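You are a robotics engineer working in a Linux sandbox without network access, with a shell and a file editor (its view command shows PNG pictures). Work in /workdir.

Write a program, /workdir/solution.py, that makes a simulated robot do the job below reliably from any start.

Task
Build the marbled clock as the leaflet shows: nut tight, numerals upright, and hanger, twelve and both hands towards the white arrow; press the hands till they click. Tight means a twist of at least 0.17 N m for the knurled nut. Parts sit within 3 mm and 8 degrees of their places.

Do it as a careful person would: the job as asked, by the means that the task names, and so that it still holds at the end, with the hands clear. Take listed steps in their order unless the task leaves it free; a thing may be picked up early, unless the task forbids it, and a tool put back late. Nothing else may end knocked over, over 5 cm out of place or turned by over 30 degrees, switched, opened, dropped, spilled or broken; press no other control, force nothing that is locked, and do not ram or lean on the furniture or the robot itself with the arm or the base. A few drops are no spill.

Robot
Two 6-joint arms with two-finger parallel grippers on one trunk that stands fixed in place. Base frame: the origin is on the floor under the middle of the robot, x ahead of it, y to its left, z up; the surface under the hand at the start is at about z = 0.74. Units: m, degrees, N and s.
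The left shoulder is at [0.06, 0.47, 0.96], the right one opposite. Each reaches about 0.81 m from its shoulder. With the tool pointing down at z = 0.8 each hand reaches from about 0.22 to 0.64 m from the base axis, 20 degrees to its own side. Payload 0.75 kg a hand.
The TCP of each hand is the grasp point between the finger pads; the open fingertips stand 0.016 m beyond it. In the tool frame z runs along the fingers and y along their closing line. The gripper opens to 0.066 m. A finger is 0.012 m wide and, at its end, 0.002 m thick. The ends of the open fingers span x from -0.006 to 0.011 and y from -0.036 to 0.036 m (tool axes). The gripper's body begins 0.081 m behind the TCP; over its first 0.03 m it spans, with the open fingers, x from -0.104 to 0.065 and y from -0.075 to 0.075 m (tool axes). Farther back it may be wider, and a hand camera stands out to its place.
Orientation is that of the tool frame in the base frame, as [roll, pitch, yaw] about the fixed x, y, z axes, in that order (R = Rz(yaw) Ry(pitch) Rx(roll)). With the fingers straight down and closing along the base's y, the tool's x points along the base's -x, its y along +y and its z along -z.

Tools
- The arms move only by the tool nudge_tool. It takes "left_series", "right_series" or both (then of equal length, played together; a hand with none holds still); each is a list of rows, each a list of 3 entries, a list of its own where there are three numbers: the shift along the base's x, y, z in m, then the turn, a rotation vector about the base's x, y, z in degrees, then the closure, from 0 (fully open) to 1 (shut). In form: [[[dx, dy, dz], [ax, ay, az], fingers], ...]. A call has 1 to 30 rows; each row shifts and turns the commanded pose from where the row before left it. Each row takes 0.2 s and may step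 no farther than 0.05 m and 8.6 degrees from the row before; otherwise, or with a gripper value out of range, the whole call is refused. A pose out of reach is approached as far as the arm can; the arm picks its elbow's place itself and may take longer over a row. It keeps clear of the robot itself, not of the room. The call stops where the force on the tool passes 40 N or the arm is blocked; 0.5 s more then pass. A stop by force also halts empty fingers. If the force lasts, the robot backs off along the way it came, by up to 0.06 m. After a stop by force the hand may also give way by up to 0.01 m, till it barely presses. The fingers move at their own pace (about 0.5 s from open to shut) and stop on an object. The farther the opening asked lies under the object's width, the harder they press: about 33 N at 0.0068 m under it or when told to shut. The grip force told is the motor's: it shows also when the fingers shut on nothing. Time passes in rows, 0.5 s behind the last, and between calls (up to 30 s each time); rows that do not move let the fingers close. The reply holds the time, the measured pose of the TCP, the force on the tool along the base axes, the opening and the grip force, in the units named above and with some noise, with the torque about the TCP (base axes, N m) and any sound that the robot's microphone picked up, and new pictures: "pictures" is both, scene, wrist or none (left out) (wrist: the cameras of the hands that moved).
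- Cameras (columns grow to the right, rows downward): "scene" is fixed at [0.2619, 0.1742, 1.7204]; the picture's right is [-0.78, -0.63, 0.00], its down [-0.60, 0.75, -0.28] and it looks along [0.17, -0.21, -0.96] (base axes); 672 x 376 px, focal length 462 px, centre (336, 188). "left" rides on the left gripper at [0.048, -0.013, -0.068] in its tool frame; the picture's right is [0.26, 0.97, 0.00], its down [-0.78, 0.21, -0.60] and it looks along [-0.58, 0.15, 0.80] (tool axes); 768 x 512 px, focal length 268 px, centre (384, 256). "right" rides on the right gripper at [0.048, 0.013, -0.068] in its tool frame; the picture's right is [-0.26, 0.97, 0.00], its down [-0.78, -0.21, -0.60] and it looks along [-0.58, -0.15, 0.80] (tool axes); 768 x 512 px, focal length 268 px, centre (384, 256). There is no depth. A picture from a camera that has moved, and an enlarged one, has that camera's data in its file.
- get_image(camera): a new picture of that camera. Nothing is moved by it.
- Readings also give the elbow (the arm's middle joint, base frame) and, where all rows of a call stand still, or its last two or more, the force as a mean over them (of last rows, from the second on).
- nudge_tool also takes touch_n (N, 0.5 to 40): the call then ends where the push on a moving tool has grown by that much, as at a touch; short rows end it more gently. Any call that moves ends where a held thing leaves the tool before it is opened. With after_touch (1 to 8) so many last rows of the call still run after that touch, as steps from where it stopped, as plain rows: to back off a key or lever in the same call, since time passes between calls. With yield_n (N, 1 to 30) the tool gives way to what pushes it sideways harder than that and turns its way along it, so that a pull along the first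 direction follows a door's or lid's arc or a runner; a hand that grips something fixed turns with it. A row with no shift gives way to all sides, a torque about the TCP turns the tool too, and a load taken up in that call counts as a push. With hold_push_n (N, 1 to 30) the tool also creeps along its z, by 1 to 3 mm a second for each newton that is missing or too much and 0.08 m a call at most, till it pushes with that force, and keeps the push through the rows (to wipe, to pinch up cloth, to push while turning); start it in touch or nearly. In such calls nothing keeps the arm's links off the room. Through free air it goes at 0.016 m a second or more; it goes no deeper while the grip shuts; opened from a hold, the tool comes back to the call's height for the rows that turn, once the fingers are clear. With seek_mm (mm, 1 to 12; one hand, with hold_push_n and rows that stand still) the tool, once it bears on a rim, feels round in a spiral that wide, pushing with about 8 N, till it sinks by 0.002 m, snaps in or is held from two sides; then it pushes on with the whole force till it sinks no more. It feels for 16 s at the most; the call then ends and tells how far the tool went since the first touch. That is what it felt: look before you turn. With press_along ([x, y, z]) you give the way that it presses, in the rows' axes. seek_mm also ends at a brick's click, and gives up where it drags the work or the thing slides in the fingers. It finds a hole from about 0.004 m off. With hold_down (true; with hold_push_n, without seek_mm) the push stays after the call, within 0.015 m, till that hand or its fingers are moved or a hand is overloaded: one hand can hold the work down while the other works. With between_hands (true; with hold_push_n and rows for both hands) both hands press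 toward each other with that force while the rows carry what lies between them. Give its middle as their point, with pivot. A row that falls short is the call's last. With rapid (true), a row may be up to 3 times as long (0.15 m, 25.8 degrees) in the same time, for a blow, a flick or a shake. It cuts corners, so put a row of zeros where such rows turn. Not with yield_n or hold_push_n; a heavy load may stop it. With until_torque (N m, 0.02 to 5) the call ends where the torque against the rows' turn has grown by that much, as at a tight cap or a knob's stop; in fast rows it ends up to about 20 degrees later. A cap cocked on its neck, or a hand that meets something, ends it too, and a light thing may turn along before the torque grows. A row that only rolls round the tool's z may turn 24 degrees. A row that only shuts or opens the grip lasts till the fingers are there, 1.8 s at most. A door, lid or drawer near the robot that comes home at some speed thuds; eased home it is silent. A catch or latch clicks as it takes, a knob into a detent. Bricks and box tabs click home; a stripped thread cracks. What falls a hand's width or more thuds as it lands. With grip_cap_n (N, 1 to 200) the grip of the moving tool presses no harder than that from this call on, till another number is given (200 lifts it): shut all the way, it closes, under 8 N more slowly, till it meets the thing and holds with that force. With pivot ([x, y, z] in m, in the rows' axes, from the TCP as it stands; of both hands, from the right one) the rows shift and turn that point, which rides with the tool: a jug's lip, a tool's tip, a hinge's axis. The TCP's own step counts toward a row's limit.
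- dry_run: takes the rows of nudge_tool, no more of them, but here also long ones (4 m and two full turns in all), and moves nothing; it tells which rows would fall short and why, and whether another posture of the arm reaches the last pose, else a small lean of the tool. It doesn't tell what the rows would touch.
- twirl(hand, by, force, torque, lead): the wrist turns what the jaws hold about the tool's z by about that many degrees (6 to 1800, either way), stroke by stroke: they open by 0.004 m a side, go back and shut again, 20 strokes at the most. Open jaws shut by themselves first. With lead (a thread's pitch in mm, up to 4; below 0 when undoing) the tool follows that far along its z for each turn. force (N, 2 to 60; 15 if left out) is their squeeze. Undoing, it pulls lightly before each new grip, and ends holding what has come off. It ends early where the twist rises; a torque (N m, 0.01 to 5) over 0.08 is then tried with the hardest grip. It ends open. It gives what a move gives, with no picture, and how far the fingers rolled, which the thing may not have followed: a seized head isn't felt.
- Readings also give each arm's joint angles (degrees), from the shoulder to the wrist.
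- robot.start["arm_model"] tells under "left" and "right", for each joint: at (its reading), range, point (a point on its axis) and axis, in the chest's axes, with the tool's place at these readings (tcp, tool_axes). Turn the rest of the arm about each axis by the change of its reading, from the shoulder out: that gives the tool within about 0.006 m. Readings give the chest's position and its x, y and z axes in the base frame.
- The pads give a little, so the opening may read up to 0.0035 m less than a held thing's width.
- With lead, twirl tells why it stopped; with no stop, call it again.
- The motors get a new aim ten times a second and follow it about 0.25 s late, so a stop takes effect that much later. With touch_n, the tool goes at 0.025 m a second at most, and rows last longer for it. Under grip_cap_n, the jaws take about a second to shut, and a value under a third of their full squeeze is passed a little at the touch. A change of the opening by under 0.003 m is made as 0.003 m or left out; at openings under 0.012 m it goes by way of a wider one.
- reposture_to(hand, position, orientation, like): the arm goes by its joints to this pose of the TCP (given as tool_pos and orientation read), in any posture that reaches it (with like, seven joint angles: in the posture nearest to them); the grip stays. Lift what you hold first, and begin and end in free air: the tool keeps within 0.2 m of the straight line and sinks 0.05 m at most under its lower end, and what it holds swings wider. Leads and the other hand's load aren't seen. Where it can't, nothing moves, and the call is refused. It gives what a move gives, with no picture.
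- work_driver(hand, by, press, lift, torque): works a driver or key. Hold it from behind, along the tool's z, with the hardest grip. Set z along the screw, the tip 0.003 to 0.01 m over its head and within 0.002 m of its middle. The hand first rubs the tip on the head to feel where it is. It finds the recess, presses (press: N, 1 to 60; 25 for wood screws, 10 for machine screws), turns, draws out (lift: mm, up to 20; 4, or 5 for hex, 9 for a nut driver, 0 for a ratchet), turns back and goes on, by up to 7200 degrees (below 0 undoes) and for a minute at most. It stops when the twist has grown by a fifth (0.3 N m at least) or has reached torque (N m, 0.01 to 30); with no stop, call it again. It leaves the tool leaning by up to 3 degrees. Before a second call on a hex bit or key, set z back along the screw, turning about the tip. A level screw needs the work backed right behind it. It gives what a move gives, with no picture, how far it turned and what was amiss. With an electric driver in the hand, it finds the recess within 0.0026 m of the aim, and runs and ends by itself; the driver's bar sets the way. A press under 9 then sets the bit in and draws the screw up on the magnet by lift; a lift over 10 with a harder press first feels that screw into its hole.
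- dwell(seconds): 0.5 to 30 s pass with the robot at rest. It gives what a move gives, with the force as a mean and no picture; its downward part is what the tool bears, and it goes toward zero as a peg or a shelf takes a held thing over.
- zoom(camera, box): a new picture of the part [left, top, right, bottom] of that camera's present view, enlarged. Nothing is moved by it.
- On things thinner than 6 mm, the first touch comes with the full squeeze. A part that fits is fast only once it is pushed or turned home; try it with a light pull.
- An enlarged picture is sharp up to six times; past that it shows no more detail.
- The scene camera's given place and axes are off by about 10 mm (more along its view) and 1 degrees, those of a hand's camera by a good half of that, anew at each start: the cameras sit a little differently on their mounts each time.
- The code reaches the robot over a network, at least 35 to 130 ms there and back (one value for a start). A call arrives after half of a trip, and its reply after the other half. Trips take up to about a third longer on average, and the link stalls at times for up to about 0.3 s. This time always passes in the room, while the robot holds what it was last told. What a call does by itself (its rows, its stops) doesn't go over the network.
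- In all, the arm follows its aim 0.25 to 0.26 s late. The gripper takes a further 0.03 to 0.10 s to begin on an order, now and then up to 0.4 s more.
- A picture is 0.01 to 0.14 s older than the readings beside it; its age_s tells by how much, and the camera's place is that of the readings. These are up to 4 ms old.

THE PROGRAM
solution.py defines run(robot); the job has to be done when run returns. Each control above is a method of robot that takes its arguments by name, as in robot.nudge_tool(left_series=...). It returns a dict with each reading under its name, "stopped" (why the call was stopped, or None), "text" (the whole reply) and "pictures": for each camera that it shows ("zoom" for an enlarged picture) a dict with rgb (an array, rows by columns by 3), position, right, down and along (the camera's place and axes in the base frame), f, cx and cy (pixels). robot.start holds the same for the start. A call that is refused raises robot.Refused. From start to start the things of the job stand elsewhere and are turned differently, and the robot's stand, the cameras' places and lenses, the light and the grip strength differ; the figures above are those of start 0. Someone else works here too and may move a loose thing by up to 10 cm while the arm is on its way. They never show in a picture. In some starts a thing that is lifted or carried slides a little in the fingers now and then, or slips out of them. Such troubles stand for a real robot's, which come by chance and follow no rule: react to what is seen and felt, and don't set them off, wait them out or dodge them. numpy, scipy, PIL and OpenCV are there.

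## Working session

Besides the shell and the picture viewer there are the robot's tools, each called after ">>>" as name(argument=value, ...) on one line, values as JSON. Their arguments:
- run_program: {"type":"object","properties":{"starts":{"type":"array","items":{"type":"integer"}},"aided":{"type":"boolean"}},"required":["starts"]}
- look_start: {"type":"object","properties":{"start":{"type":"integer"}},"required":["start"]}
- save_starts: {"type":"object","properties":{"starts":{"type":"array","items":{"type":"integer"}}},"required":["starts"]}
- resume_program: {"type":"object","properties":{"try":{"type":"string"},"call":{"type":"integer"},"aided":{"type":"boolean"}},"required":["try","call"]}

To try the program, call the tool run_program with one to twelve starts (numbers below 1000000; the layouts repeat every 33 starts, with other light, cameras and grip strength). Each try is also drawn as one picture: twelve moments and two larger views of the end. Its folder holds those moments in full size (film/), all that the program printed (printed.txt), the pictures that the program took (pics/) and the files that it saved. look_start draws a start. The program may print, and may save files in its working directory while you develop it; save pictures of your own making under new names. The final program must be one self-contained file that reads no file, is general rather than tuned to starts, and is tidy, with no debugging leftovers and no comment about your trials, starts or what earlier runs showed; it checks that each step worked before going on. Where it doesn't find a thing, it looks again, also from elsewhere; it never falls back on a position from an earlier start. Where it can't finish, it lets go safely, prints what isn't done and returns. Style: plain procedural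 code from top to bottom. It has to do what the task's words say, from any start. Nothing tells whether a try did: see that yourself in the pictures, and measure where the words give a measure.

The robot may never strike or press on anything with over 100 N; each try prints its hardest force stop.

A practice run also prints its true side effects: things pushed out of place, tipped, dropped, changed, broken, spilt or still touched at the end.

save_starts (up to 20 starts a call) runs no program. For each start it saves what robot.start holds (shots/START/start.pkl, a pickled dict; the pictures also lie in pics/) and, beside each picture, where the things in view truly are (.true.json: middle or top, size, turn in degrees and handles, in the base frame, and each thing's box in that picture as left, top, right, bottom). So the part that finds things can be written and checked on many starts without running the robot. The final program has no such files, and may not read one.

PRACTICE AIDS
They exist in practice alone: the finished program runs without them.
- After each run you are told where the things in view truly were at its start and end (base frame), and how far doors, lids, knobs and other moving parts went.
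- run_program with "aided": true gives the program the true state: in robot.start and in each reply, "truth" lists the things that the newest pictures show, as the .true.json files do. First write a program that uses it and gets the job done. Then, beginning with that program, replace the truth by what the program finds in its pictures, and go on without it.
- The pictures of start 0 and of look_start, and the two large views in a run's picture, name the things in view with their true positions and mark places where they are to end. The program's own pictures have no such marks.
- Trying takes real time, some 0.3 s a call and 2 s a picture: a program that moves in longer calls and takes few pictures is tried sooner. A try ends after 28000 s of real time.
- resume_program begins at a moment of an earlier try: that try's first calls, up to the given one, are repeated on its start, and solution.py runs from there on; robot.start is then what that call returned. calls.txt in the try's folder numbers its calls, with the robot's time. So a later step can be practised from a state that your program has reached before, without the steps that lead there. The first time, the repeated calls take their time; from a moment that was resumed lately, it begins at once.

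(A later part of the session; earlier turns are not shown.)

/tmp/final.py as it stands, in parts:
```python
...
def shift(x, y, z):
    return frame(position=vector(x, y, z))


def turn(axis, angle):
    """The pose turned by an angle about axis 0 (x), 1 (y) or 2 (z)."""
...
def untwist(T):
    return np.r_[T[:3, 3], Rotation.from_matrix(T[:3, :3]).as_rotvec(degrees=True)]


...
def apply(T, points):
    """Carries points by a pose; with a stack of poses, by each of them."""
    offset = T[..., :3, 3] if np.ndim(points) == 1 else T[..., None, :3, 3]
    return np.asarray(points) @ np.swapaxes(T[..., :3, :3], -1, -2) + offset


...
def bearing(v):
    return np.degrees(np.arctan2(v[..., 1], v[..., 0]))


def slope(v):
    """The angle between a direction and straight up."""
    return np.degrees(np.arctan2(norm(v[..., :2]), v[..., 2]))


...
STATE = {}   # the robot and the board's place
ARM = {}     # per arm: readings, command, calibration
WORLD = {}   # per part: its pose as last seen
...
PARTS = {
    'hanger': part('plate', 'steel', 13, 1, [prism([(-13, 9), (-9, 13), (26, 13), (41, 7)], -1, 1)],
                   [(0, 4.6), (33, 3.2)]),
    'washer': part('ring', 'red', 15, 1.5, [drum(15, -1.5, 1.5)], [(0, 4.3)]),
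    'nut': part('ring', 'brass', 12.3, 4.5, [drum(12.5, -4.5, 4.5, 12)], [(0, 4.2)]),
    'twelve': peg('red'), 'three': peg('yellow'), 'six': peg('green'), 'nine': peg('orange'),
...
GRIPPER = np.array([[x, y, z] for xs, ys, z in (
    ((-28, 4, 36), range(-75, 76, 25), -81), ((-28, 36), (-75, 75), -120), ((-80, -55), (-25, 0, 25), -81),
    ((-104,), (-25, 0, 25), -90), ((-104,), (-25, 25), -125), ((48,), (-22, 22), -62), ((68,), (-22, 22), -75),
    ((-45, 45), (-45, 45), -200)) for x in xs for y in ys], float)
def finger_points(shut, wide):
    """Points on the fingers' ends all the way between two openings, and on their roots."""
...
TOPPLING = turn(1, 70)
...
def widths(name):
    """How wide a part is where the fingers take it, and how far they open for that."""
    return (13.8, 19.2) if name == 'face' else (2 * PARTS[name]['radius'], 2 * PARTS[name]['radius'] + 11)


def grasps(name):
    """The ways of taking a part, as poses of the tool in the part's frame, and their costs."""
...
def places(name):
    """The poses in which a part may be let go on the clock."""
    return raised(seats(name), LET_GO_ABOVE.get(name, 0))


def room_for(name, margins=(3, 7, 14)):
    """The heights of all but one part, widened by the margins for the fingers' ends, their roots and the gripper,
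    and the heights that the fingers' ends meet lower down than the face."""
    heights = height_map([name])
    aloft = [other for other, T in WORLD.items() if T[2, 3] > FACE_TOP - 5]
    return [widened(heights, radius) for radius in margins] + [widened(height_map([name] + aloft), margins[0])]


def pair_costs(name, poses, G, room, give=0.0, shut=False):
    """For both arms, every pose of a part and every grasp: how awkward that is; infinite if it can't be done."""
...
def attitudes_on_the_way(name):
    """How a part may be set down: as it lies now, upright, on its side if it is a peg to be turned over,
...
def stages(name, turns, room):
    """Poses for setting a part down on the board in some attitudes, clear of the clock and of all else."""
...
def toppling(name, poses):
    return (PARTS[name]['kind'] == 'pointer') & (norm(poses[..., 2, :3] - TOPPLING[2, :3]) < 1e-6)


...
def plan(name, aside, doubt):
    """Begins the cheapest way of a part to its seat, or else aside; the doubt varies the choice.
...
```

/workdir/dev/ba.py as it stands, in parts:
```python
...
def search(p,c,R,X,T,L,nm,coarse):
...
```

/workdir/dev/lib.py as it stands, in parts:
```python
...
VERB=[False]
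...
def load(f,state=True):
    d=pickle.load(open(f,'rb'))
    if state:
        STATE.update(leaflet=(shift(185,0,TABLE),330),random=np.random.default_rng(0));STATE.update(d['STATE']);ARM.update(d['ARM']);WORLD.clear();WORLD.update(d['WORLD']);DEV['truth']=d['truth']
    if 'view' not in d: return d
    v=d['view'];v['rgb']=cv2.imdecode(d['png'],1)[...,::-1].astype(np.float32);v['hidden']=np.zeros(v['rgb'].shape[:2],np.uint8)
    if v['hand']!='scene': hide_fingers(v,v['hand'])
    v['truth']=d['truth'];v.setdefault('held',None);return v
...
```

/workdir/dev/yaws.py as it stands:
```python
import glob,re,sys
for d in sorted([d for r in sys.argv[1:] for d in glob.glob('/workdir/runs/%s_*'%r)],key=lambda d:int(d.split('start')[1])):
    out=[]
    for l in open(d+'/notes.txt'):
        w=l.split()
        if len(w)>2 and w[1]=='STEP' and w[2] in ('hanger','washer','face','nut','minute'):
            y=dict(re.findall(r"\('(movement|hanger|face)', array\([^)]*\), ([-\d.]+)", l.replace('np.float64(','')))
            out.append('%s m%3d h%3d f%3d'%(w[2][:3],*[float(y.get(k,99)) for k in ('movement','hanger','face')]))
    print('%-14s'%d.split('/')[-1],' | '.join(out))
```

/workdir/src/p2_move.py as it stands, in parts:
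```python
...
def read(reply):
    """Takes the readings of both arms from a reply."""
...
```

```bash
cd /workdir && python3 dev/brief.py 049; python3 dev/yaws.py 049; grep -n "STEP\|plan\|picked\|targets\|drag\|search\|again\|held\|REPLY" runs/049_start220/notes.txt | awk -F: '{print}' | sed -n '/STEP nine/,$p' | cut -c1-230 | head -120
```

```text
200 Po1:han Po1:was PPPo1:fac Po0:nut Po1:twe Po0:thr Po1:six Po1:nin Po1*:hou PPPPo1*:min  1/-1
202 Po1:han Po1:was PPo2:fac Po1:nut PoPo0:twe PPo0:thr Po0:six Po0:nin Po2*:hou Po0*:min  1/1
203 Po1:han Po1:was PPPo0:fac Po1:nut Po1:twe PPo1:thr Po1:six PPo0:nin ?Po1*:hou Po29o0*:min  2/0
204 Po1:han Po1:was PPPo1:fac Po1:nut Po0:twe Po1:thr ?PPo4:six Po1:nin P^DPo1*:hou Po1*:min  0/1
205 Po1:han Po1:was PPPPo1:fac Po1:nut Po1:twe Po0:thr Po1:six Po0:nin Po1*:hou PPPPPPo2*:min  -7/-1
207 Po1:han Po0:was PPo1:fac PPo0:nut PPo1:twe PPo1:thr Po1:six Po6Po4:nin Po1*:hou Po0*:min  2/0
209 Po0:han Po1:was PPo1:fac Po1:nut ?Po0:twe PPPo0:thr Po0:six Po3:nin Po1*:hou Po1*:min  1/2
212 Po1:han Po1:was PP^P!P!Po1:fac Po0:nut Po0:twe PPPo3:thr Po0:six Po2:nin Po1*:hou Po2*:min  5/-88
218 Po0:han Po1:was Po0:fac Po0:nut Po1:twe ?Po1:thr PPo3:six Po1:nin PPPo2*:hou Po6*:min  -1/0
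220 Po0:han Po4:was PPo2:fac Po1:nut Po1:twe Po0:thr Po1:six Po1:nin DDDP^?DP^PPPPP:houFAIL  -1/-1
224 PPo0:han Po1:was PPo4:fac Po0:nut Po0:twe Po0:thr Po0:six PPPo2:nin Po2*:hou Po1*:min  2/0
229 Po1:han Po2:was PPo1:fac PPo1:nut Po0:twe Po1:thr PPo2:six Po0:nin Po1*:hou Po1*:min  1/1
049_start200   han m  0 h  1 f 25 | was m  0 h  1 f 25 | fac m  0 h  1 f  1 | nut m -1 h -1 f -2 | min m  0 h  1 f -1
049_start202   han m  0 h  4 f 25 | was m  0 h  4 f 25 | fac m  0 h  4 f  3 | nut m  0 h  2 f  1 | min m  0 h  1 f  1
049_start203   han m  0 h  2 f 25 | was m  0 h  2 f 25 | fac m  0 h  2 f  2 | nut m  0 h  2 f  1 | min m  0 h  2 f  0
049_start204   han m  0 h  1 f 25 | was m  0 h  1 f 25 | fac m  0 h  1 f  1 | nut m  0 h  0 f  1 | min m  0 h  0 f  1
049_start205   han m  0 h  2 f 25 | was m  0 h  2 f 25 | fac m  0 h  2 f  1 | nut m -1 h -5 f  1 | min m -3 h -7 f -1
049_start207   han m  0 h  1 f 25 | was m  0 h  1 f 25 | fac m  0 h  1 f  0 | nut m  0 h  2 f  0 | min m  0 h  2 f  0
049_start209   han m  0 h  1 f 25 | was m  0 h  1 f 25 | fac m  0 h  1 f  1 | nut m  0 h  1 f  2 | min m  0 h  1 f  2
049_start212   han m  0 h  2 f 25 | was m  0 h  2 f 25 | fac m  0 h  3 f-89 | nut m -1 h  4 f-88 | min m  0 h  5 f-88
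049_start218   han m  0 h  0 f 25 | was m  0 h  0 f 25 | fac m  0 h  1 f  1 | nut m  0 h -1 f  0 | min m  0 h -1 f  0
049_start220   han m  0 h  1 f 25 | was m  0 h  1 f 25 | fac m  0 h  1 f  1 | nut m  0 h  0 f  0
049_start224   han m  0 h  1 f 25 | was m  0 h  1 f 25 | fac m  0 h  1 f  2 | nut m  0 h  2 f  1 | min m  0 h  2 f  0
049_start229   han m  0 h  1 f 25 | was m  0 h  1 f 25 | fac m  0 h  1 f  2 | nut m -1 h  0 f  1 | min m  0 h  1 f  1
481:1006.7 STEP nine True ('movement', array([  1.,   0., 780.]), -1.0, 0) ('hanger', array([  1.  ,  -0.76, 770.  ]), -1.0, 0) ('face', array([  1.,  -1., 778.]), -1.0, 0) ('nine', array([  3.,  61., 783.]), -2.0, 0)
495:1034.1 plan hour right total inf lean 7.3 G [  4.45   0.   -13.27] [ 0. -1. -0.]
496:1034.1 plan hour right total inf lean 7.3 G [  4.45   0.   -13.27] [ 0. -1. -0.]
497:1034.1 plan drag hour left 4.74 4.0 [20.  0.  0.] 0 310.0 35
502:1053.0 again hour [-0.21  0.59 -1.13  0.82 -0.11  0.02] 0.65 0.86
503:1060.0 drag hour [20.  0.  0.] height 0.73 [-6.2  4.   4.9]
510:1069.3 search hour [182.83  13.31 744.01] tilt 180.0 outline 0.66 share 0.52 gap 0.35 0.81 0.99
511:1069.3 plan hour right total inf lean 5.0 G [  4.45   0.   -13.27] [ 0. -1. -0.]
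512:1069.3 plan hour right total inf lean 5.0 G [  4.45   0.   -13.27] [ 0. -1. -0.]
513:1069.3 plan drag hour left 1.79 1.14 [17.22 41.57  0.  ] 0 310.0 35
517:1075.5 again hour [ 0.14 -0.75 -0.57  0.06 -0.02  0.2 ] 0.47 0.73
518:1082.7 drag hour [17.22 41.57  0.  ] height 1.38 [-10.8   8.6   6.6]
525:1093.4 search hour [198.16  53.33 743.99] tilt 180.0 outline 0.67 share 0.49 gap 1.7 0.81 0.99
526:1093.4 plan hour right total inf lean 5.0 G [  4.45   0.   -13.27] [ 0. -1. -0.]
527:1093.4 plan drag hour left 0.87 0.29 [ -7.65 -18.48   0.  ] 0 310.0 35
531:1099.3 again hour [-0.22 -0.64 -0.8  -0.01 -0.03  0.29] 0.51 0.74
532:1106.3 drag hour [ -7.65 -18.48   0.  ] height -0.42 [-9.8  5.5  5.1]
539:1115.4 search hour [191.91  35.7  743.99] tilt 180.0 outline 0.68 share 0.47 gap 1.82 0.81 0.98
540:1115.4 plan hour right total inf lean 5.0 G [  4.45   0.   -13.27] [ 0. -1. -0.]
541:1115.4 plan hour right total inf lean 5.0 G [  4.45   0.   -13.27] [ 0. -1. -0.]
542:1115.4 plan hour left total 79.31 lean -35.0 G [  2.97  -1.74 -19.18] [ 0.5   0.86 -0.  ]
546:1125.1 again hour [-0.73  0.33 -0.28  0.29 -0.32  0.55] 0.76 0.88
547:1134.7 picked hour miss [-1.62  0.5  -3.62] opening 14.4 q [ 31.52  60.19  55.42  28.03  38.98 -54.98]
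548:1137.8 targets hour direct inf staged 69.36 False
549:1140.1 REPLY left stopped in row 6 (left hand): the held thing left the tool; the commanded pose is now the measured one ['stopped in row 6 (left hand): the held thing left the tool; the commanded pose is now the measured one'
556:1155.0 search hour [205.19   5.25 743.97] tilt 179.99 outline 0.88 share 0.49 gap -1.34 0.73 1.05
557:1155.0 plan hour right total inf lean 5.01 G [  4.45   0.   -13.27] [ 0. -1. -0.]
558:1155.0 plan hour right total inf lean 5.01 G [  4.45   0.   -13.27] [ 0. -1. -0.]
559:1155.0 plan drag hour left 3.96 1.51 [-7.65 18.48  0.  ] 0 310.0 35
563:1177.9 again hour [ 0.  0.  0.  0. -0.  0.] 0.0 0.0
570:1183.9 search hour [192.5    6.05 796.56] tilt 122.29 outline 0.22 share 0.25 gap 47.24 0.28 -0.99
582:1195.4 search hour [ 38.12 225.33 784.89] tilt 43.15 outline 0.13 share 0.11 gap -8.42 0.05 -0.02
590:1201.3 search hour [183.77 -48.47 743.99] tilt 179.98 outline 0.57 share 0.62 gap -1.37 0.86 1.03
591:1201.3 plan hour right total inf lean 5.02 G [  4.45   0.   -13.27] [ 0. -1. -0.]
592:1201.3 plan drag hour right 7.62 2.08 [ -0. -45.   0.] 0 50.0 35
597:1218.8 again hour [-0.4  -0.82 -0.87  0.21  0.08 -0.1 ] 0.51 0.66
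598:1225.9 drag hour [ -0. -45.   0.] height 0.02 [-11.   -9.1   4.8]
605:1236.6 search hour [183.15 -92.57 744.  ] tilt 180.0 outline 0.65 share 0.41 gap -2.96 0.75 0.86
606:1236.6 plan hour right total inf lean 5.0 G [  4.45   0.   -13.27] [ 0. -1. -0.]
607:1236.6 plan hour right total inf lean 5.0 G [  4.45   0.   -13.27] [ 0. -1. -0.]
608:1236.6 plan hour right total 79.66 lean -35.0 G [  3.     1.69 -17.68] [-0.49  0.87  0.  ]
613:1246.1 again hour [-0.78 -0.03 -0.3  -0.03 -0.38 -0.43] 0.78 0.85
614:1254.1 picked hour miss [ 0.01 -0.49 -3.93] opening 14.4 q [ 34.99  62.44  50.86  24.31  36.94 -40.38]
615:1257.1 targets hour direct inf staged 69.36 False
616:1263.8 REPLY right stopped in row 27 (right hand): the held thing left the tool; the commanded pose is now the measured one ['heard: thud', 'stopped in row 27 (right hand): the held thing left the tool; the commanded pose is n
623:1277.0 search hour [-120.54 -256.25  756.  ] tilt 180.0 outline 0.72 share 0.73 gap 0.26 0.75 1.1
624:1277.0 plan hour right total 70.34 lean 25.0 G [  7.82   0.   -12.33] [ 0. -1. -0.]
625:1277.0 plan hour right total 80.3 lean 15.0 G [  6.23   0.   -13.04] [ 0. -1. -0.]
626:1277.0 plan hour right total 66.28 lean 25.0 G [  7.82  -0.06 -11.83] [-0.01 -1.    0.  ]
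631:1288.6 again hour [-0.24 -0.85 -0.2  -1.07  0.02 -0.11] 1.0 0.75
632:1295.9 picked hour miss [-1.07 -0.64 -0.75] opening 15.7 q [ 34.73  25.41 123.5   40.65  40.1   56.83]
633:1298.9 targets hour direct inf staged 66.03 False
643:1312.0 search hour [-120.72 -255.99  756.  ] tilt 180.0 outline 0.85 share 0.62 gap 1.54 0.61 1.04
644:1312.0 plan hour right total 70.59 lean 15.0 G [  6.23   0.   -13.04] [ 0. -1. -0.]
649:1317.0 again hour [ 0.16  0.26 -0.47 -0.43 -0.12  0.12] 0.97 0.82
650:1323.4 picked hour miss [ 0.02  0.68 -0.32] opening 15.7 q [ 40.46  22.67 124.73  26.88  34.31  75.3 ]
651:1326.3 pic 210 right held_hour
652:1326.3 held hour [ 0.01  0.16 -0.58 -0.09 -0.18 -0.4 ] outline 0.64 share 0.8 match 1.0 opening 15.7
653:1326.3 targets hour direct inf staged 66.03 True
654:1327.5 pic 211 right held_hour
657:1327.5 pic 212 right held_hour
658:1327.5 held hour [-0.    0.01 -0.01 -0.18 -0.05 -0.03] outline 0.73 share 0.87 match 1.0 opening 15.7
665:1341.8 search hour [-121.39 -256.21  755.99] tilt 180.0 outline 0.86 share 0.63 gap 1.44 0.62 1.06
666:1341.8 plan hour right total 71.18 lean 15.0 G [  6.23   0.   -13.04] [ 0. -1. -0.]
667:1341.8 plan hour right total 80.22 lean 25.0 G [  7.82   0.   -12.33] [ 0. -1. -0.]
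668:1341.8 plan hour right total 66.32 lean 25.0 G [  7.82  -0.16 -11.83] [-0.02 -1.    0.  ]
673:1347.4 again hour [ 0.32 -0.06 -0.57 -1.15  0.04  0.17] 1.0 0.74
674:1355.0 picked hour miss [-1.29 -0.49 -0.07] opening 16.0 q [ 34.61  25.13 124.21  41.1   39.86  56.47]
675:1358.0 targets hour direct inf staged 66.03 False
685:1373.5 search hour [-119.63 -252.77  756.  ] tilt 180.0 outline 0.86 share 0.6 gap 1.43 0.61 1.03
686:1373.5 plan hour right total 70.61 lean 25.0 G [  7.82   0.   -12.33] [ 0. -1. -0.]
687:1373.5 plan hour right total 80.9 lean 15.0 G [  6.23   0.   -13.04] [ 0. -1. -0.]
688:1373.5 plan hour right total 66.46 lean 25.0 G [  7.68  -1.47 -11.84] [-0.19 -0.98 -0.  ]
693:1379.2 again hour [ 0.11  0.05 -0.82 -0.68 -0.06  0.16] 1.0 0.74
694:1385.8 picked hour miss [ 0.36 -0.08  0.31] opening 15.7 q [ 34.92  25.25 123.98  41.89  39.52  57.1 ]
695:1388.8 pic 226 right held_hour
696:1388.8 held hour [-0.09  0.17 -0.06 -0.42 -0.3  -0.36] outline 0.83 share 0.87 match 1.0 opening 15.7
697:1388.8 targets hour direct inf staged 66.03 True
698:1389.9 pic 227 right held_hour
701:1389.9 pic 228 right held_hour
702:1389.9 held hour [ 0.07  0.15  0.32 -1.28  0.67 -0.1 ] outline 0.9 share 0.81 match 1.0 opening 15.7
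709:1402.1 search hour [-120.35 -254.35  756.  ] tilt 180.0 outline 0.86 share 0.61 gap 1.36 0.63 1.05
710:1402.1 plan hour right total 70.99 lean 15.0 G [  6.23   0.   -13.04] [ 0. -1. -0.]
711:1402.1 plan hour right total 80.29 lean 25.0 G [  7.82   0.   -12.33] [ 0. -1. -0.]
712:1402.1 plan hour right total 66.4 lean 15.0 G [  6.23  -0.13 -12.54] [-0.02 -1.    0.  ]
717:1408.2 again hour [ 0.34 -0.14 -0.49 -0.33 -0.18  0.15] 0.97 0.83
718:1418.1 picked hour miss [ 0.91  0.89 -0.1 ] opening 15.7 q [ 40.5   23.01 124.25  27.15  34.77  73.71]
719:1421.1 targets hour direct inf staged 66.03 False
729:1434.9 search hour [-119.06 -254.42  755.99] tilt 180.0 outline 0.86 share 0.58 gap 1.46 0.61 1.02
730:1434.9 STEP hour False ('movement', array([  1.,   0., 780.]), -1.0, 0) ('hanger', array([  1.  ,  -0.76, 770.  ]), -1.0, 0) ('face', array([  1.,  -1., 778.]), -1.0, 0) ('hour', array([-105.12, -274.83,  756.  ]), 125.0, 180)
```

```bash
cd /workdir && cat dev/lib.py | head -60; ls runs/049_start220 | head -30; grep -n "search hour\|search minute" runs/049_start220/notes.txt | head
```

```text
import glob, os, sys, json
exec(''.join(open(f).read() for f in sorted(glob.glob('/workdir/src/p[0-9]*.py'))+['/workdir/src/dev_hooks.py']))
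VERB=[False]
def note(*a):
    if VERB[0]: print(*[round(float(x), 2) if isinstance(x, (float, np.floating)) else x for x in a])
def load(f,state=True):
    d=pickle.load(open(f,'rb'))
    if state:
        STATE.update(leaflet=(shift(185,0,TABLE),330),random=np.random.default_rng(0));STATE.update(d['STATE']);ARM.update(d['ARM']);WORLD.clear();WORLD.update(d['WORLD']);DEV['truth']=d['truth']
    if 'view' not in d: return d
    v=d['view'];v['rgb']=cv2.imdecode(d['png'],1)[...,::-1].astype(np.float32);v['hidden']=np.zeros(v['rgb'].shape[:2],np.uint8)
    if v['hand']!='scene': hide_fingers(v,v['hand'])
    v['truth']=d['truth'];v.setdefault('held',None);return v
def save(f,im): cv2.imwrite('/workdir/pics/'+f,np.clip(im,0,255).astype(np.uint8)[...,::-1])
def tile(ims,nc,sc=1):
    h=max(i.shape[0] for i in ims);w=max(i.shape[1] for i in ims)
    W=np.zeros((h*((len(ims)+nc-1)//nc),w*nc,3),np.float32)
    for k,i in enumerate(ims): W[k//nc*h:k//nc*h+i.shape[0],k%nc*w:k%nc*w+i.shape[1]]=i if i.ndim==3 else i[...,None]
    return W if sc==1 else cv2.resize(W,None,fx=sc,fy=sc,interpolation=cv2.INTER_AREA if sc<1 else cv2.INTER_CUBIC)
def dots(im,uv,col=(255,0,255),r=1.0,k=1):
    for u,v in np.reshape(uv,(-1,2)):
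        if abs(u)<3000 and abs(v)<3000: cv2.circle(im,(int(((u+.5)*k-.5)*16),int(((v+.5)*k-.5)*16)),int(r*16),col,-1,cv2.LINE_AA,4)
    return im
def label(im,t,col=(255,255,0)):
    im=np.ascontiguousarray(np.clip(im,0,255).astype(np.uint8));cv2.putText(im,str(t),(3,14),0,0.45,(0,0,0),3,cv2.LINE_AA);cv2.putText(im,str(t),(3,14),0,0.45,col,1,cv2.LINE_AA);return im
def flat(view,T,x0,x1,y0,y1,k=8,grid=5):
    """resample the plane z=0 of frame T; x to the right, y up"""
    xs=x0+(np.arange((x1-x0)*k)+.5)/k;ys=y1-(np.arange((y1-y0)*k)+.5)/k
    X=np.stack(np.broadcast_arrays(xs[None,:],ys[:,None],0.),-1)
    im=np.ascontiguousarray(np.clip(sample(view['rgb'],project(view,apply(T,X))),0,255).astype(np.uint8))
    if grid:
        o=im.copy()
        for x in range(int(np.ceil(x0/grid))*grid,x1,grid):
            cv2.line(o,(int((x-x0)*k),0),(int((x-x0)*k),9999),(0,255,255),1)
            if x%(2*grid)==0: cv2.putText(im,str(x),(int((x-x0)*k)+1,10),0,.35,(255,255,0),1);cv2.putText(o,str(x),(int((x-x0)*k)+1,10),0,.35,(255,255,0),1)
        for y in range(int(np.ceil(y0/grid))*grid,y1,grid):
            cv2.line(o,(0,int((y1-y)*k)),(9999,int((y1-y)*k)),(0,255,255),1)
            if y%(2*grid)==0: cv2.putText(im,str(y),(0,int((y1-y)*k)-1),0,.35,(255,255,0),1);cv2.putText(o,str(y),(0,int((y1-y)*k)-1),0,.35,(255,255,0),1)
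        im=cv2.addWeighted(im,.65,o,.35,0)
    return im

def draw(view,name,T,size=200,mm=None,mask=None):
    """crop about a part with its model's edges"""
    k=pixels_per_mm(view,T[:3,3]);mm=mm or (70 if PARTS[name]['kind'] in('plate','pointer') else 42)
    c=project(view,apply(T,np.vstack(PARTS[name]['bodies']).max(0)/2+np.vstack(PARTS[name]['bodies']).min(0)/2));z=size/(mm*k)
    M=np.array([[z,0,size/2-z*c[0]],[0,z,size/2-z*c[1]]])
    src=view['rgb'] if mask is None else view['rgb']*(.4+.6*mask[...,None])
    im=np.ascontiguousarray(cv2.warpAffine(blur(src,max(.01,.4/z)),M,(size,size)).astype(np.uint8))
    cam=inverse(T)@view['camera'];P=np.vstack([outline(view,PARTS[name]['bodies'],cam,1.5*k)[0],face_rims(name,cam[:3,3])[::2,:3]])
    dots(im,project(view,P,cam)*z+M[:,2],(255,0,255),.7)
    dots(im,project(view,np.array([[6,0,PARTS[name]['half']]]),cam)*z+M[:,2],(0,0,255),2)
    return im
calls.txt
cp_face.pkl
cp_found.pkl
cp_hanger.pkl
cp_nine.pkl
cp_nut.pkl
cp_six.pkl
cp_three.pkl
cp_twelve.pkl
cp_washer.pkl
end.pkl
film
film.png
notes.txt
pics
printed.txt
solution.py
v001.pkl
v002.pkl
v003.pkl
v004.pkl
v005.pkl
v006.pkl
v007.pkl
v008.pkl
v009.pkl
v010.pkl
v011.pkl
v012.pkl
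v013.pkl
105: 197.2 search minute [111.62  35.5  757.49] tilt 0.02 outline 0.99 share 0.61 gap -1.36 0.57 1.09
113: 202.7 search hour [171.51  14.66 748.52] tilt 89.97 outline 0.83 share 0.89 gap -0.41 0.87 1.3
510:1069.3 search hour [182.83  13.31 744.01] tilt 180.0 outline 0.66 share 0.52 gap 0.35 0.81 0.99
525:1093.4 search hour [198.16  53.33 743.99] tilt 180.0 outline 0.67 share 0.49 gap 1.7 0.81 0.99
539:1115.4 search hour [191.91  35.7  743.99] tilt 180.0 outline 0.68 share 0.47 gap 1.82 0.81 0.98
556:1155.0 search hour [205.19   5.25 743.97] tilt 179.99 outline 0.88 share 0.49 gap -1.34 0.73 1.05
570:1183.9 search hour [192.5    6.05 796.56] tilt 122.29 outline 0.22 share 0.25 gap 47.24 0.28 -0.99
582:1195.4 search hour [ 38.12 225.33 784.89] tilt 43.15 outline 0.13 share 0.11 gap -8.42 0.05 -0.02
590:1201.3 search hour [183.77 -48.47 743.99] tilt 179.98 outline 0.57 share 0.62 gap -1.37 0.86 1.03
605:1236.6 search hour [183.15 -92.57 744.  ] tilt 180.0 outline 0.65 share 0.41 gap -2.96 0.75 0.86
```

```bash
cd /workdir && cat > /tmp/t.py <<'EOF'
exec(open('/workdir/dev/lib.py').read())
load('runs/049_start220/end.pkl')
VERB[0]=True
for n,T in WORLD.items(): print(n, untwist(T))
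print(STATE['leaflet'], ARM['left']['x'][:12], ARM['right']['x'][:12])
name='hour'
G, preference = grasps(name)
room = room_for(name)
turns = attitudes_on_the_way(name)
S = stages(name, turns, room)
direct = pair_costs(name, places(name), G, room).min(1)
table = pair_costs(name, S, G, room)
print(len(G), len(S), np.isfinite(direct).sum(1), direct.min(1))
tilt = np.round(slope(S[:, :3, 2]))
for t in np.unique(tilt): print(t, (tilt==t).sum(), np.isfinite(table[:, tilt==t]).any((0,2)).sum(), (table[:,tilt==t]+direct[:,None]).min())
print(np.unique(np.round(S[:,:2,3]/30)*30,axis=0))
EOF
python3 /tmp/t.py
```

```text
minute [111.62  35.5  757.49   0.02   0.   -71.7 ]
hanger [  1.13  -0.21 770.18   0.07  -0.04   1.52]
washer [  0.97   0.68 772.4    1.01  -0.35  -1.04]
face [  1.71  -1.08 782.     0.     0.    -1.38]
nut [  1.55  -1.22 786.5    0.     0.     0.  ]
twelve [ 63.07  -1.99 786.78  -0.17  -0.23  -0.62]
three [ -0.32 -61.76 787.37  -0.28  -0.19  -0.67]
six [-60.97   1.78 787.68  -0.13   0.44  -2.67]
nine [  2.84  60.99 788.06  -0.27  -0.34  -1.02]
hour [-119.06 -254.42  755.99 -159.6    83.24   -0.  ]
(array([[  1.  ,   0.02,   0.  , 227.52],
       [ -0.02,   1.  ,   0.  ,  87.04],
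       [  0.  ,   0.  ,   1.  , 740.  ],
       [  0.  ,   0.  ,   0.  ,   1.  ]]), 222) [-37.14   7.47   0.97  -0.21  -0.35   0.05  -2.38   0.34   0.05   4.41   0.22  -1.37] [-21.99   3.74   0.55  -0.     0.1    0.03   0.81  -0.16  -0.02   0.61  -0.1   -1.2 ]
240 238 [ 56 128] [2.14 2.03]
0.0 72 72 2.0555555555555554
70.0 88 88 4.722222222222223
180.0 78 78 inf
[[-120. -240.]
 [-120.  -60.]
 [-120.  180.]
 [ -90. -180.]
 [ -90.  180.]
 [ -60. -180.]
 [ -30. -240.]
 [   0.  120.]
 [  90.  120.]
 [ 120. -240.]
 [ 120.  240.]]
```

```bash
cd /workdir && cat >> /tmp/t.py <<'EOF'
up = tilt==180; top = tilt==70
print('turns', turns[:, :3,:3].round(3))
print('toppling flags', toppling(name,S).sum())
gu = np.isfinite(table[:, up]).any(1); gt = np.isfinite(table[:, top]).any(1)
print(gu.sum(1), gt.sum(1), (gu&gt).sum(1))
def desc(g): return (round(float(bearing(g[:3,1])+90)), round(float(np.degrees(np.arctan2(-g[0,2], -g[2,2])))))
print('up', sorted({desc(g) for g in G[gu.any(0)]}))
print('top', sorted({desc(g) for g in G[gt.any(0)]}))
plan(name, False, 0)
EOF
python3 /tmp/t.py | tail -32; grep -n "plan hour\|targets hour" runs/049_start218/notes.txt;  grep -n "plan minute\|targets minute" runs/049_start200/notes.txt
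```

```text
0.0 72 72 2.0555555555555554
70.0 88 88 4.722222222222223
180.0 78 78 inf
[[-120. -240.]
 [-120.  -60.]
 [-120.  180.]
 [ -90. -180.]
 [ -90.  180.]
 [ -60. -180.]
 [ -30. -240.]
 [   0.  120.]
 [  90.  120.]
 [ 120. -240.]
 [ 120.  240.]]
turns [[[ 0.57 -0.82  0.  ]
  [-0.82 -0.57  0.  ]
  [-0.   -0.   -1.  ]]

 [[ 1.    0.    0.  ]
  [ 0.    1.    0.  ]
  [ 0.    0.    1.  ]]

 [[ 0.34  0.    0.94]
  [ 0.    1.    0.  ]
  [-0.94  0.    0.34]]]
toppling flags 88
[18 18] [48 48] [0 0]
up [(0, -175), (0, -165), (0, -155), (0, -145), (0, -135), (0, 145), (0, 155), (0, 165), (0, 175), (180, -175), (180, -165), (180, -155), (180, -145), (180, 135), (180, 145), (180, 155), (180, 165), (180, 175)]
top [(-22, -53), (-22, -43), (-22, -33), (-22, -23), (-22, -14), (-22, -5), (0, -125), (0, -115), (0, -105), (0, -95), (0, -85), (0, -75), (0, -65), (0, -55), (0, -45), (0, -35), (0, -25), (0, -15), (0, -5), (22, -53), (22, -43), (22, -33), (22, -23), (22, -14), (22, -5), (158, -53), (158, -43), (158, -33), (158, -23), (158, -14), (180, -135), (180, -125), (180, -115), (180, -105), (180, -95), (180, -85), (180, -75), (180, -65), (180, -55), (180, -45), (180, -35), (180, -25), (180, -15), (202, -53), (202, -43), (202, -33), (202, -23), (202, -14)]
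plan hour right total 70.76 lean 15.0 G [  6.23   0.   -13.04] [ 0. -1. -0.]
plan hour right total 80.76 lean 15.0 G [  6.23   0.   -13.04] [ 0. -1. -0.]
plan hour right total 66.76 lean 15.0 G [  6.23  -0.01 -12.54] [-0. -1.  0.]
518:1035.0 plan hour right total inf lean 5.01 G [  4.45   0.   -13.27] [ 0. -1. -0.]
519:1035.0 plan hour right total inf lean 5.01 G [  4.45   0.   -13.27] [ 0. -1. -0.]
520:1035.0 plan hour right total 38.46 lean 35.0 G [ -8.33  -3.85 -15.17] [-0.42  0.91  0.  ]
526:1064.4 targets hour direct inf staged 31.03 False
536:1092.0 plan hour right total 24.89 lean 45.0 G [-10.25  -0.    -9.57] [ 0.  1. -0.]
544:1109.8 targets hour direct inf staged 20.07 True
556:1135.3 plan hour right total 2.32 lean 15.01 G [-5.75 -2.38 13.04] [ 0.38 -0.92  0.  ]
565:1163.2 targets hour direct 2.04 staged 8.1 True
586:1280.4 plan minute right total inf lean 5.01 G [  4.45   0.   -11.77] [ 0. -1. -0.]
587:1280.4 plan minute right total inf lean 5.01 G [  4.45   0.   -11.77] [ 0. -1. -0.]
588:1280.4 plan minute right total 34.83 lean 25.0 G [  6.99   3.5  -13.34] [ 0.45 -0.89  0.  ]
594:1307.3 targets minute direct inf staged 29.03 False
605:1326.4 plan minute right total 23.21 lean -44.99 G [ -5.3    0.   -13.02] [-0. -1. -0.]
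613:1342.8 targets minute direct inf staged 14.45 True
637:1378.0 plan minute right total 8.25 lean 15.01 G [-5.75  2.38 11.54] [-0.38 -0.92  0.  ]
645:1392.3 targets minute direct inf staged 8.08 True
658:1410.8 plan minute left total 3.36 lean 15.0 G [-5.75  2.38 11.54] [-0.38 -0.92  0.  ]
667:1435.3 targets minute direct 2.03 staged 8.09 True
```

```bash
cd /workdir && cat > /tmp/t.py <<'EOF'
exec(open('/workdir/dev/lib.py').read())
load('runs/049_start220/end.pkl')
def desc(g): return (round(float(bearing(g[:3,1])+90)), round(float(np.degrees(np.arctan2(-g[0,2], -g[2,2])))))
for name in ('hour','minute'):
    G, preference = grasps(name)
    corners = np.vstack(PARTS[name]['bodies'])
    ends, roots = finger_points(*widths(name))
    for label_, R, lift in (('up', turn(0,180), 0), ('top', TOPPLING, 6)):
        P = shift(0,0,lift - apply(R, corners)[:,2].min()) @ R
        for g in G:
            d = desc(g)
            if d[0] in (0,180) and -156 < d[1] < -114:
                T = P @ g
                print(name, label_, d, 'lean %.0f' % (90 - slope(T[:3,0])), 'ends %.1f roots %.1f body %.1f' % tuple(apply(T, p)[:,2].min() for p in (ends, roots, GRIPPER)))
EOF
python3 /tmp/t.py
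```

```text
hour up (180, -155) lean 25 ends 1.2 roots 27.2 body 54.0
hour up (180, -145) lean 35 ends 1.2 roots 22.5 body 29.2
hour up (180, -135) lean 45 ends 1.2 roots 17.1 body 3.7
hour up (180, -125) lean 55 ends 1.2 roots 11.3 body -22.0
hour up (180, -115) lean 65 ends 1.2 roots 4.4 body -46.9
hour up (0, -115) lean -65 ends 1.3 roots 9.7 body -14.3
hour up (0, -125) lean -55 ends 1.3 roots 15.4 body 4.7
hour up (0, -135) lean -45 ends 1.2 roots 20.6 body 23.5
hour up (0, -145) lean -35 ends 1.2 roots 25.3 body 41.6
hour up (0, -155) lean -25 ends 1.2 roots 29.3 body 55.2
hour top (180, -155) lean -85 ends 35.5 roots 28.8 body -13.1
hour top (180, -145) lean -75 ends 37.5 roots 39.4 body 3.5
hour top (180, -135) lean -65 ends 36.9 roots 45.3 body 21.4
hour top (180, -125) lean -55 ends 36.6 roots 50.7 body 40.0
hour top (180, -115) lean -45 ends 36.6 roots 56.0 body 58.8
hour top (0, -115) lean 45 ends 36.6 roots 52.5 body 39.0
hour top (0, -125) lean 55 ends 36.6 roots 46.6 body 13.4
hour top (0, -135) lean 65 ends 36.9 roots 40.1 body -11.2
hour top (0, -145) lean 75 ends 35.5 roots 32.6 body -34.2
hour top (0, -155) lean 85 ends 31.6 roots 18.9 body -54.6
minute up (180, -155) lean 25 ends 1.2 roots 27.2 body 54.0
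minute up (180, -145) lean 35 ends 1.2 roots 22.5 body 29.2
minute up (180, -135) lean 45 ends 1.2 roots 17.1 body 3.7
minute up (180, -125) lean 55 ends 1.2 roots 11.3 body -22.0
minute up (180, -115) lean 65 ends 1.2 roots 4.4 body -46.9
minute up (0, -115) lean -65 ends 1.3 roots 9.7 body -14.3
minute up (0, -125) lean -55 ends 1.3 roots 15.4 body 4.7
minute up (0, -135) lean -45 ends 1.2 roots 20.6 body 23.5
minute up (0, -145) lean -35 ends 1.2 roots 25.3 body 41.6
minute up (0, -155) lean -25 ends 1.2 roots 29.3 body 55.2
minute top (180, -155) lean -85 ends 53.4 roots 46.8 body 4.8
minute top (180, -145) lean -75 ends 55.4 roots 57.3 body 21.4
minute top (180, -135) lean -65 ends 54.9 roots 63.3 body 39.3
minute top (180, -125) lean -55 ends 54.6 roots 68.7 body 58.0
minute top (180, -115) lean -45 ends 54.6 roots 74.0 body 76.8
minute top (0, -115) lean 45 ends 54.5 roots 70.4 body 57.0
minute top (0, -125) lean 55 ends 54.5 roots 64.6 body 31.3
minute top (0, -135) lean 65 ends 54.8 roots 58.0 body 6.7
minute top (0, -145) lean 75 ends 53.4 roots 50.5 body -16.2
minute top (0, -155) lean 85 ends 49.5 roots 36.8 body -36.7
```

```bash
cd /workdir && cat > /tmp/t.py <<'EOF'
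import glob,re,numpy as np
rows=[]
for f in sorted(glob.glob('runs/04[6-9]_*/notes.txt')):
    L=open(f).read().split('\n')
    for i,l in enumerate(L):
        m=re.search(r'picked (\w+) miss \[(.*?)\] opening ([\d.]+) q \[(.*?)\]',l)
        if m:
            ms=np.array(m[2].split(),float);q=np.array(m[4].split(),float)
            pl=[x for x in L[:i] if ' plan '+m[1] in x][-3:]
            nxt=' '.join(L[i+1:i+8])
            rows.append((f.split('/')[1],l[:7],m[1],ms,float(m[3]),q,'left the tool' in nxt))
z=np.array([r[3][2] for r in rows]);print(len(rows),np.percentile(z,[1,5,25,50,75,95,99]))
for r in rows:
    if r[3][2]<-1.8 or r[6] or np.hypot(*r[3][:2])>2.5: print(*r)
EOF
python3 /tmp/t.py
```

```text
401 [-3.9  -2.69 -1.26 -0.44  0.27  1.6   3.97]
046_start105  205.5  hanger [-0.19 -0.4  -2.44] 24.8 [  44.15   54.17   66.01  -36.23   44.38 -107.47] False
046_start105  954.7  three [ 0.   -0.32 -2.16] 19.5 [  55.69   49.77   65.33  -16.9    42.71 -148.12] False
046_start107  356.6  washer [-0.55  1.61 -2.41] 25.5 [ 44.4   60.2   52.71  23.1   35.35 151.32] False
046_start107  551.6  face [ 0.17 -0.81 -1.59] 12.9 [ 37.74  31.49 106.18 -13.77  75.54 -14.33] True
046_start107 1094.1  six [-0.41  0.3  -2.02] 19.6 [49.8  45.77 78.06 24.48 74.6  42.23] False
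046_start108  337.7  minute [-0.45  1.97 -2.99] 15.6 [ 37.04  57.09  56.53  22.57  45.95 144.91] False
046_start109  456.2  face [ 2.52 -2.65  4.84] 12.9 [ 52.82  20.76 129.77 -69.95  36.99 -44.88] False
046_start110  871.6  three [-0.35  0.11 -1.96] 19.8 [22.71 44.27 79.41  4.66 70.33 18.21] False
046_start111 1100.9  nine [-0.27  1.14 -2.72] 19.4 [ 65.18  41.9   83.08 -16.98  58.43 -66.15] False
046_start112  408.2  nut [-2.97  0.25 -0.57] 23.9 [ 32.96  50.27  70.83  29.32  45.78 113.35] False
046_start112  483.6  face [ 1.68 -4.07  4.95] 12.7 [ 42.6   16.25 138.28 -72.35  32.97 -41.69] False
046_start114  457.2  nut [-1.25  1.71 -2.32] 23.6 [  65.9    48.11   72.31  -13.85   53.43 -104.95] False
046_start114 1117.0  nine [ 0.67 -0.46 -2.11] 19.2 [  47.28   56.56   56.43  -13.35   44.55 -146.3 ] False
046_start114 1204.6  hour [-2.79  1.12 -2.87] 14.6 [  42.53   47.74   75.96  -22.12   36.5  -129.34] False
046_start115  219.4  hanger [-0.6  -1.24 -3.03] 24.8 [  51.91   57.16   55.8   -25.71   54.63 -115.01] False
046_start115  264.4  hanger [-0.42  1.85 -3.74] 24.6 [  62.23   44.82   82.31  -13.68   29.63 -154.17] False
046_start115  318.3  washer [-0.33  0.14 -3.43] 25.8 [  47.51   44.03   86.97  -49.52   28.85 -100.81] False
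046_start115  434.9  nut [-1.34  0.38 -1.81] 23.4 [  64.46   42.71   85.82  -27.58   41.44 -106.29] False
046_start115 1412.3  hour [-2.49 -0.48 -2.1 ] 14.7 [26.18 42.28 83.92 22.86 52.71 85.25] False
046_start116  198.2  hanger [-0.48 -1.51 -2.75] 24.8 [  47.31   52.4    70.14  -43.1    38.41 -100.51] False
046_start116  258.0  washer [ 0.19 -0.09 -1.9 ] 25.4 [ 25.9   49.73  70.89  27.47  45.58 113.07] False
046_start116 1045.1  nine [-0.55 -0.75 -2.07] 19.5 [ 50.92  48.87  76.94 -32.15  74.31 -43.21] False
046_start131  198.8  hanger [ 1.43 -2.69 -1.19] 24.8 [  40.03   53.35   68.56  -41.52   35.69 -107.07] False
046_start131  435.8  face [-0.89 -1.54 -1.81] 12.8 [ 38.65  28.03 113.04 -61.17  36.18 -67.18] False
047_start1  237.8  nut [-2.88 -0.09  2.03] 8.4 [ 27.45  68.02  38.47  30.56  49.52 126.77] False
047_start108  220.2  three [-1.04 -0.01 -1.88] 19.5 [ 35.96  66.93  46.27 -26.13  28.04  44.14] False
047_start14  205.2  nut [ 0.36  0.9  -2.4 ] 22.2 [  40.48   63.82   49.79  -34.21   40.23 -124.06] False
047_start141  210.7  three [-0.35 -0.32 -2.69] 19.4 [ 35.23  65.88  48.67 -22.98  24.87  38.99] False
047_start141  300.1  nut [-0.16 -0.77 -3.59] 22.3 [  39.73   67.86   41.01  -13.47   36.2  -136.16] False
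047_start174  304.0  nut [-1.15 -0.28 -3.02] 23.8 [  39.52   68.07   40.94  -12.57   35.72 -137.36] False
047_start31  200.5  twelve [-1.39 -0.38 -1.87] 19.2 [  34.18   48.6    70.15  -14.2    51.58 -129.16] False
047_start34  257.1  nut [-0.56 -0.62 -3.9 ] 8.2 [ 28.15  64.9   43.57  29.06  45.77 126.49] False
047_start42  349.4  nut [ 0.05 -0.06 -2.5 ] 23.8 [36.57 64.55 50.22  5.05 22.74 24.15] False
047_start64  261.4  six [-0.22  0.29 -2.21] 19.5 [ 38.48  53.66  66.73  20.34  28.07 149.09] False
047_start64  660.8  nut [1.71 1.9  1.52] 22.2 [ 42.8   33.23 106.87  34.16  51.04  68.99] False
047_start75  360.3  nut [-0.11 -0.6  -2.13] 23.7 [ 39.47  66.82  44.43 -16.38  30.4   45.95] False
047_start9  346.4  nut [-0.86 -0.22 -1.82] 23.8 [36.33 65.35 48.1   6.5  25.43 23.12] False
048_start17  283.8  three [ 2.12 -1.6   1.41] 19.4 [  58.12   34.91  122.14 -133.86   33.77  162.47] False
048_start18  205.8  face [-0.6  -3.62  2.88] 12.9 [ 38.77  20.66 130.07 -77.12  30.47 -48.48] False
048_start23  202.6  face [-0.02 -1.01 -1.81] 12.9 [ 41.34  25.31 118.2  -55.88  41.65 -69.7 ] False
048_start23  274.7  nut [ 0.06  1.04 -4.28] 22.0 [ 46.52  65.11  44.63  34.24  52.57 105.46] False
048_start3  216.8  face [ 3.82 -2.08  4.77] 12.7 [ 39.69  20.33 130.62 -77.39  29.13 -47.98] False
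049_start200  215.2  hanger [-0.14 -0.23 -2.42] 25.0 [  46.07   52.55   69.36  -39.93   40.23 -104.33] False
049_start200  493.2  nut [-1.49  0.39 -3.31] 23.8 [ 55.8   48.34  74.59  29.1   42.06 118.66] False
049_start200 1140.8  nine [ 0.38  1.01 -2.04] 19.5 [  65.74   55.73   62.11  -23.97   31.81 -137.91] False
049_start200 1339.8  minute [ 0.27 -2.71  0.02] 16.2 [ 65.98  30.88 124.56 -71.55  46.12 146.23] False
049_start202  266.4  washer [ 1.32 -2.3   0.51] 25.6 [  45.26   43.38   88.22  -43.56   26.18 -106.62] False
049_start202  835.4  twelve [ 2.41 -0.76  2.77] 19.4 [23.7  50.72 69.72 25.82 72.86 53.8 ] False
049_start202 1229.2  hour [-0.58  0.99 -2.69] 14.6 [ 46.48  69.23  36.19 -27.56  54.16  62.74] False
049_start203  350.3  hour [-3.22  2.36 -2.88] 14.8 [ 36.24  62.99  44.44  26.55  58.73 117.11] False
049_start203 1041.5  nine [-0.51 -0.86 -2.17] 19.4 [  42.67   57.69   50.3    -6.2    70.59 -158.39] False
049_start203 1097.0  nine [-0.84  2.8  -1.82] 19.4 [  64.75   44.76   77.35  -14.51   51.63 -104.18] False
049_start204  395.4  face [ 1.48 -3.21  3.97] 12.7 [ 39.11  20.65 129.8  -76.99  30.25 -49.6 ] False
049_start204 1119.4  hour [-2.11  1.07 -1.45] 7.5 [ 25.88  67.33  40.18  30.58  54.54 114.07] True
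049_start204 1200.7  hour [ 0.09  1.85 -2.17] 14.8 [ 44.42  62.5   45.28 -20.35  52.5   43.12] False
049_start204 1246.2  minute [-2.99  1.2  -0.05] 15.6 [ 23.01  21.46 127.42  23.54  34.2   66.6 ] False
049_start205  480.3  face [ 2.18 -1.98  4.11] 12.5 [ 43.94  23.71 123.12 -63.75  34.39 -55.59] False
049_start207  979.5  twelve [-0.95  1.02 -2.39] 19.4 [ 35.59  53.71  58.47  -8.04  65.49 -91.74] False
049_start207 1087.9  three [ 0.14 -1.14 -2.05] 19.4 [ 35.67  66.39  47.47 -25.01  26.88  41.35] False
049_start209  258.0  washer [-0.25 -0.16 -2.05] 27.4 [ 29.51  38.93  89.8    6.33  38.46 150.13] False
049_start209  464.1  nut [-2.71  0.37 -0.91] 23.4 [ 34.65  68.01  38.97  37.38  63.15 102.24] False
049_start209  852.5  twelve [-2.07  3.15 -1.4 ] 19.1 [  63.02   35.23   96.86   -5.95   31.79 -159.95] False
049_start212  387.0  face [-0.93  0.78 -0.97] 12.9 [ 37.95  19.19 131.09 -75.49  28.25 -47.57] True
049_start212  429.1  face [-0.1   3.17 -6.92] 0.0 [ 55.91  43.94  76.82   0.56  42.16 159.07] False
049_start212  445.4  face [-0.63  2.11 -2.52] 0.0 [ 51.21  41.6   83.32  21.85  37.75 104.49] False
049_start212  724.5  nut [ 0.36 -0.52 -2.43] 22.3 [  40.49   63.21   51.71  -35.79   37.78 -122.25] False
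049_start218  243.8  washer [-1.1  -1.94 -1.82] 27.5 [  26.56   42.76   81.91   -9.75   42.91 -149.11] False
049_start218  305.4  face [-1.54  1.17 -2.15] 13.0 [ 49.52  26.9  115.8  -56.13  37.25 -55.14] False
049_start218  992.5  nine [-0.9  -2.23 -1.95] 19.4 [ 67.91  54.44  61.88 -26.81  73.41 -62.48] False
049_start220 1134.7  hour [-1.62  0.5  -3.62] 14.4 [ 31.52  60.19  55.42  28.03  38.98 -54.98] True
049_start220 1254.1  hour [ 0.01 -0.49 -3.93] 14.4 [ 34.99  62.44  50.86  24.31  36.94 -40.38] True
049_start224  247.9  hanger [-0.35  1.65 -4.02] 24.6 [ 63.52  45.98  80.04  21.11  32.44 137.6 ] False
049_start224  901.9  twelve [-0.89  1.56 -2.83] 19.2 [ 67.35  63.31  42.45 -24.15  68.9  -98.36] False
049_start229  403.9  nut [-0.96 -0.82 -2.19] 22.6 [  40.09   55.75   60.5   -23.19   46.88 -124.71] False
049_start229  920.2  six [-0.79 -0.22 -3.23] 19.4 [ 37.96  53.93  66.27  23.33  28.77 144.99] False
049_start229 1090.2  hour [-0.96  0.7  -2.91] 14.9 [ 48.16  62.53  43.24 -14.57  73.31 -89.33] False
```

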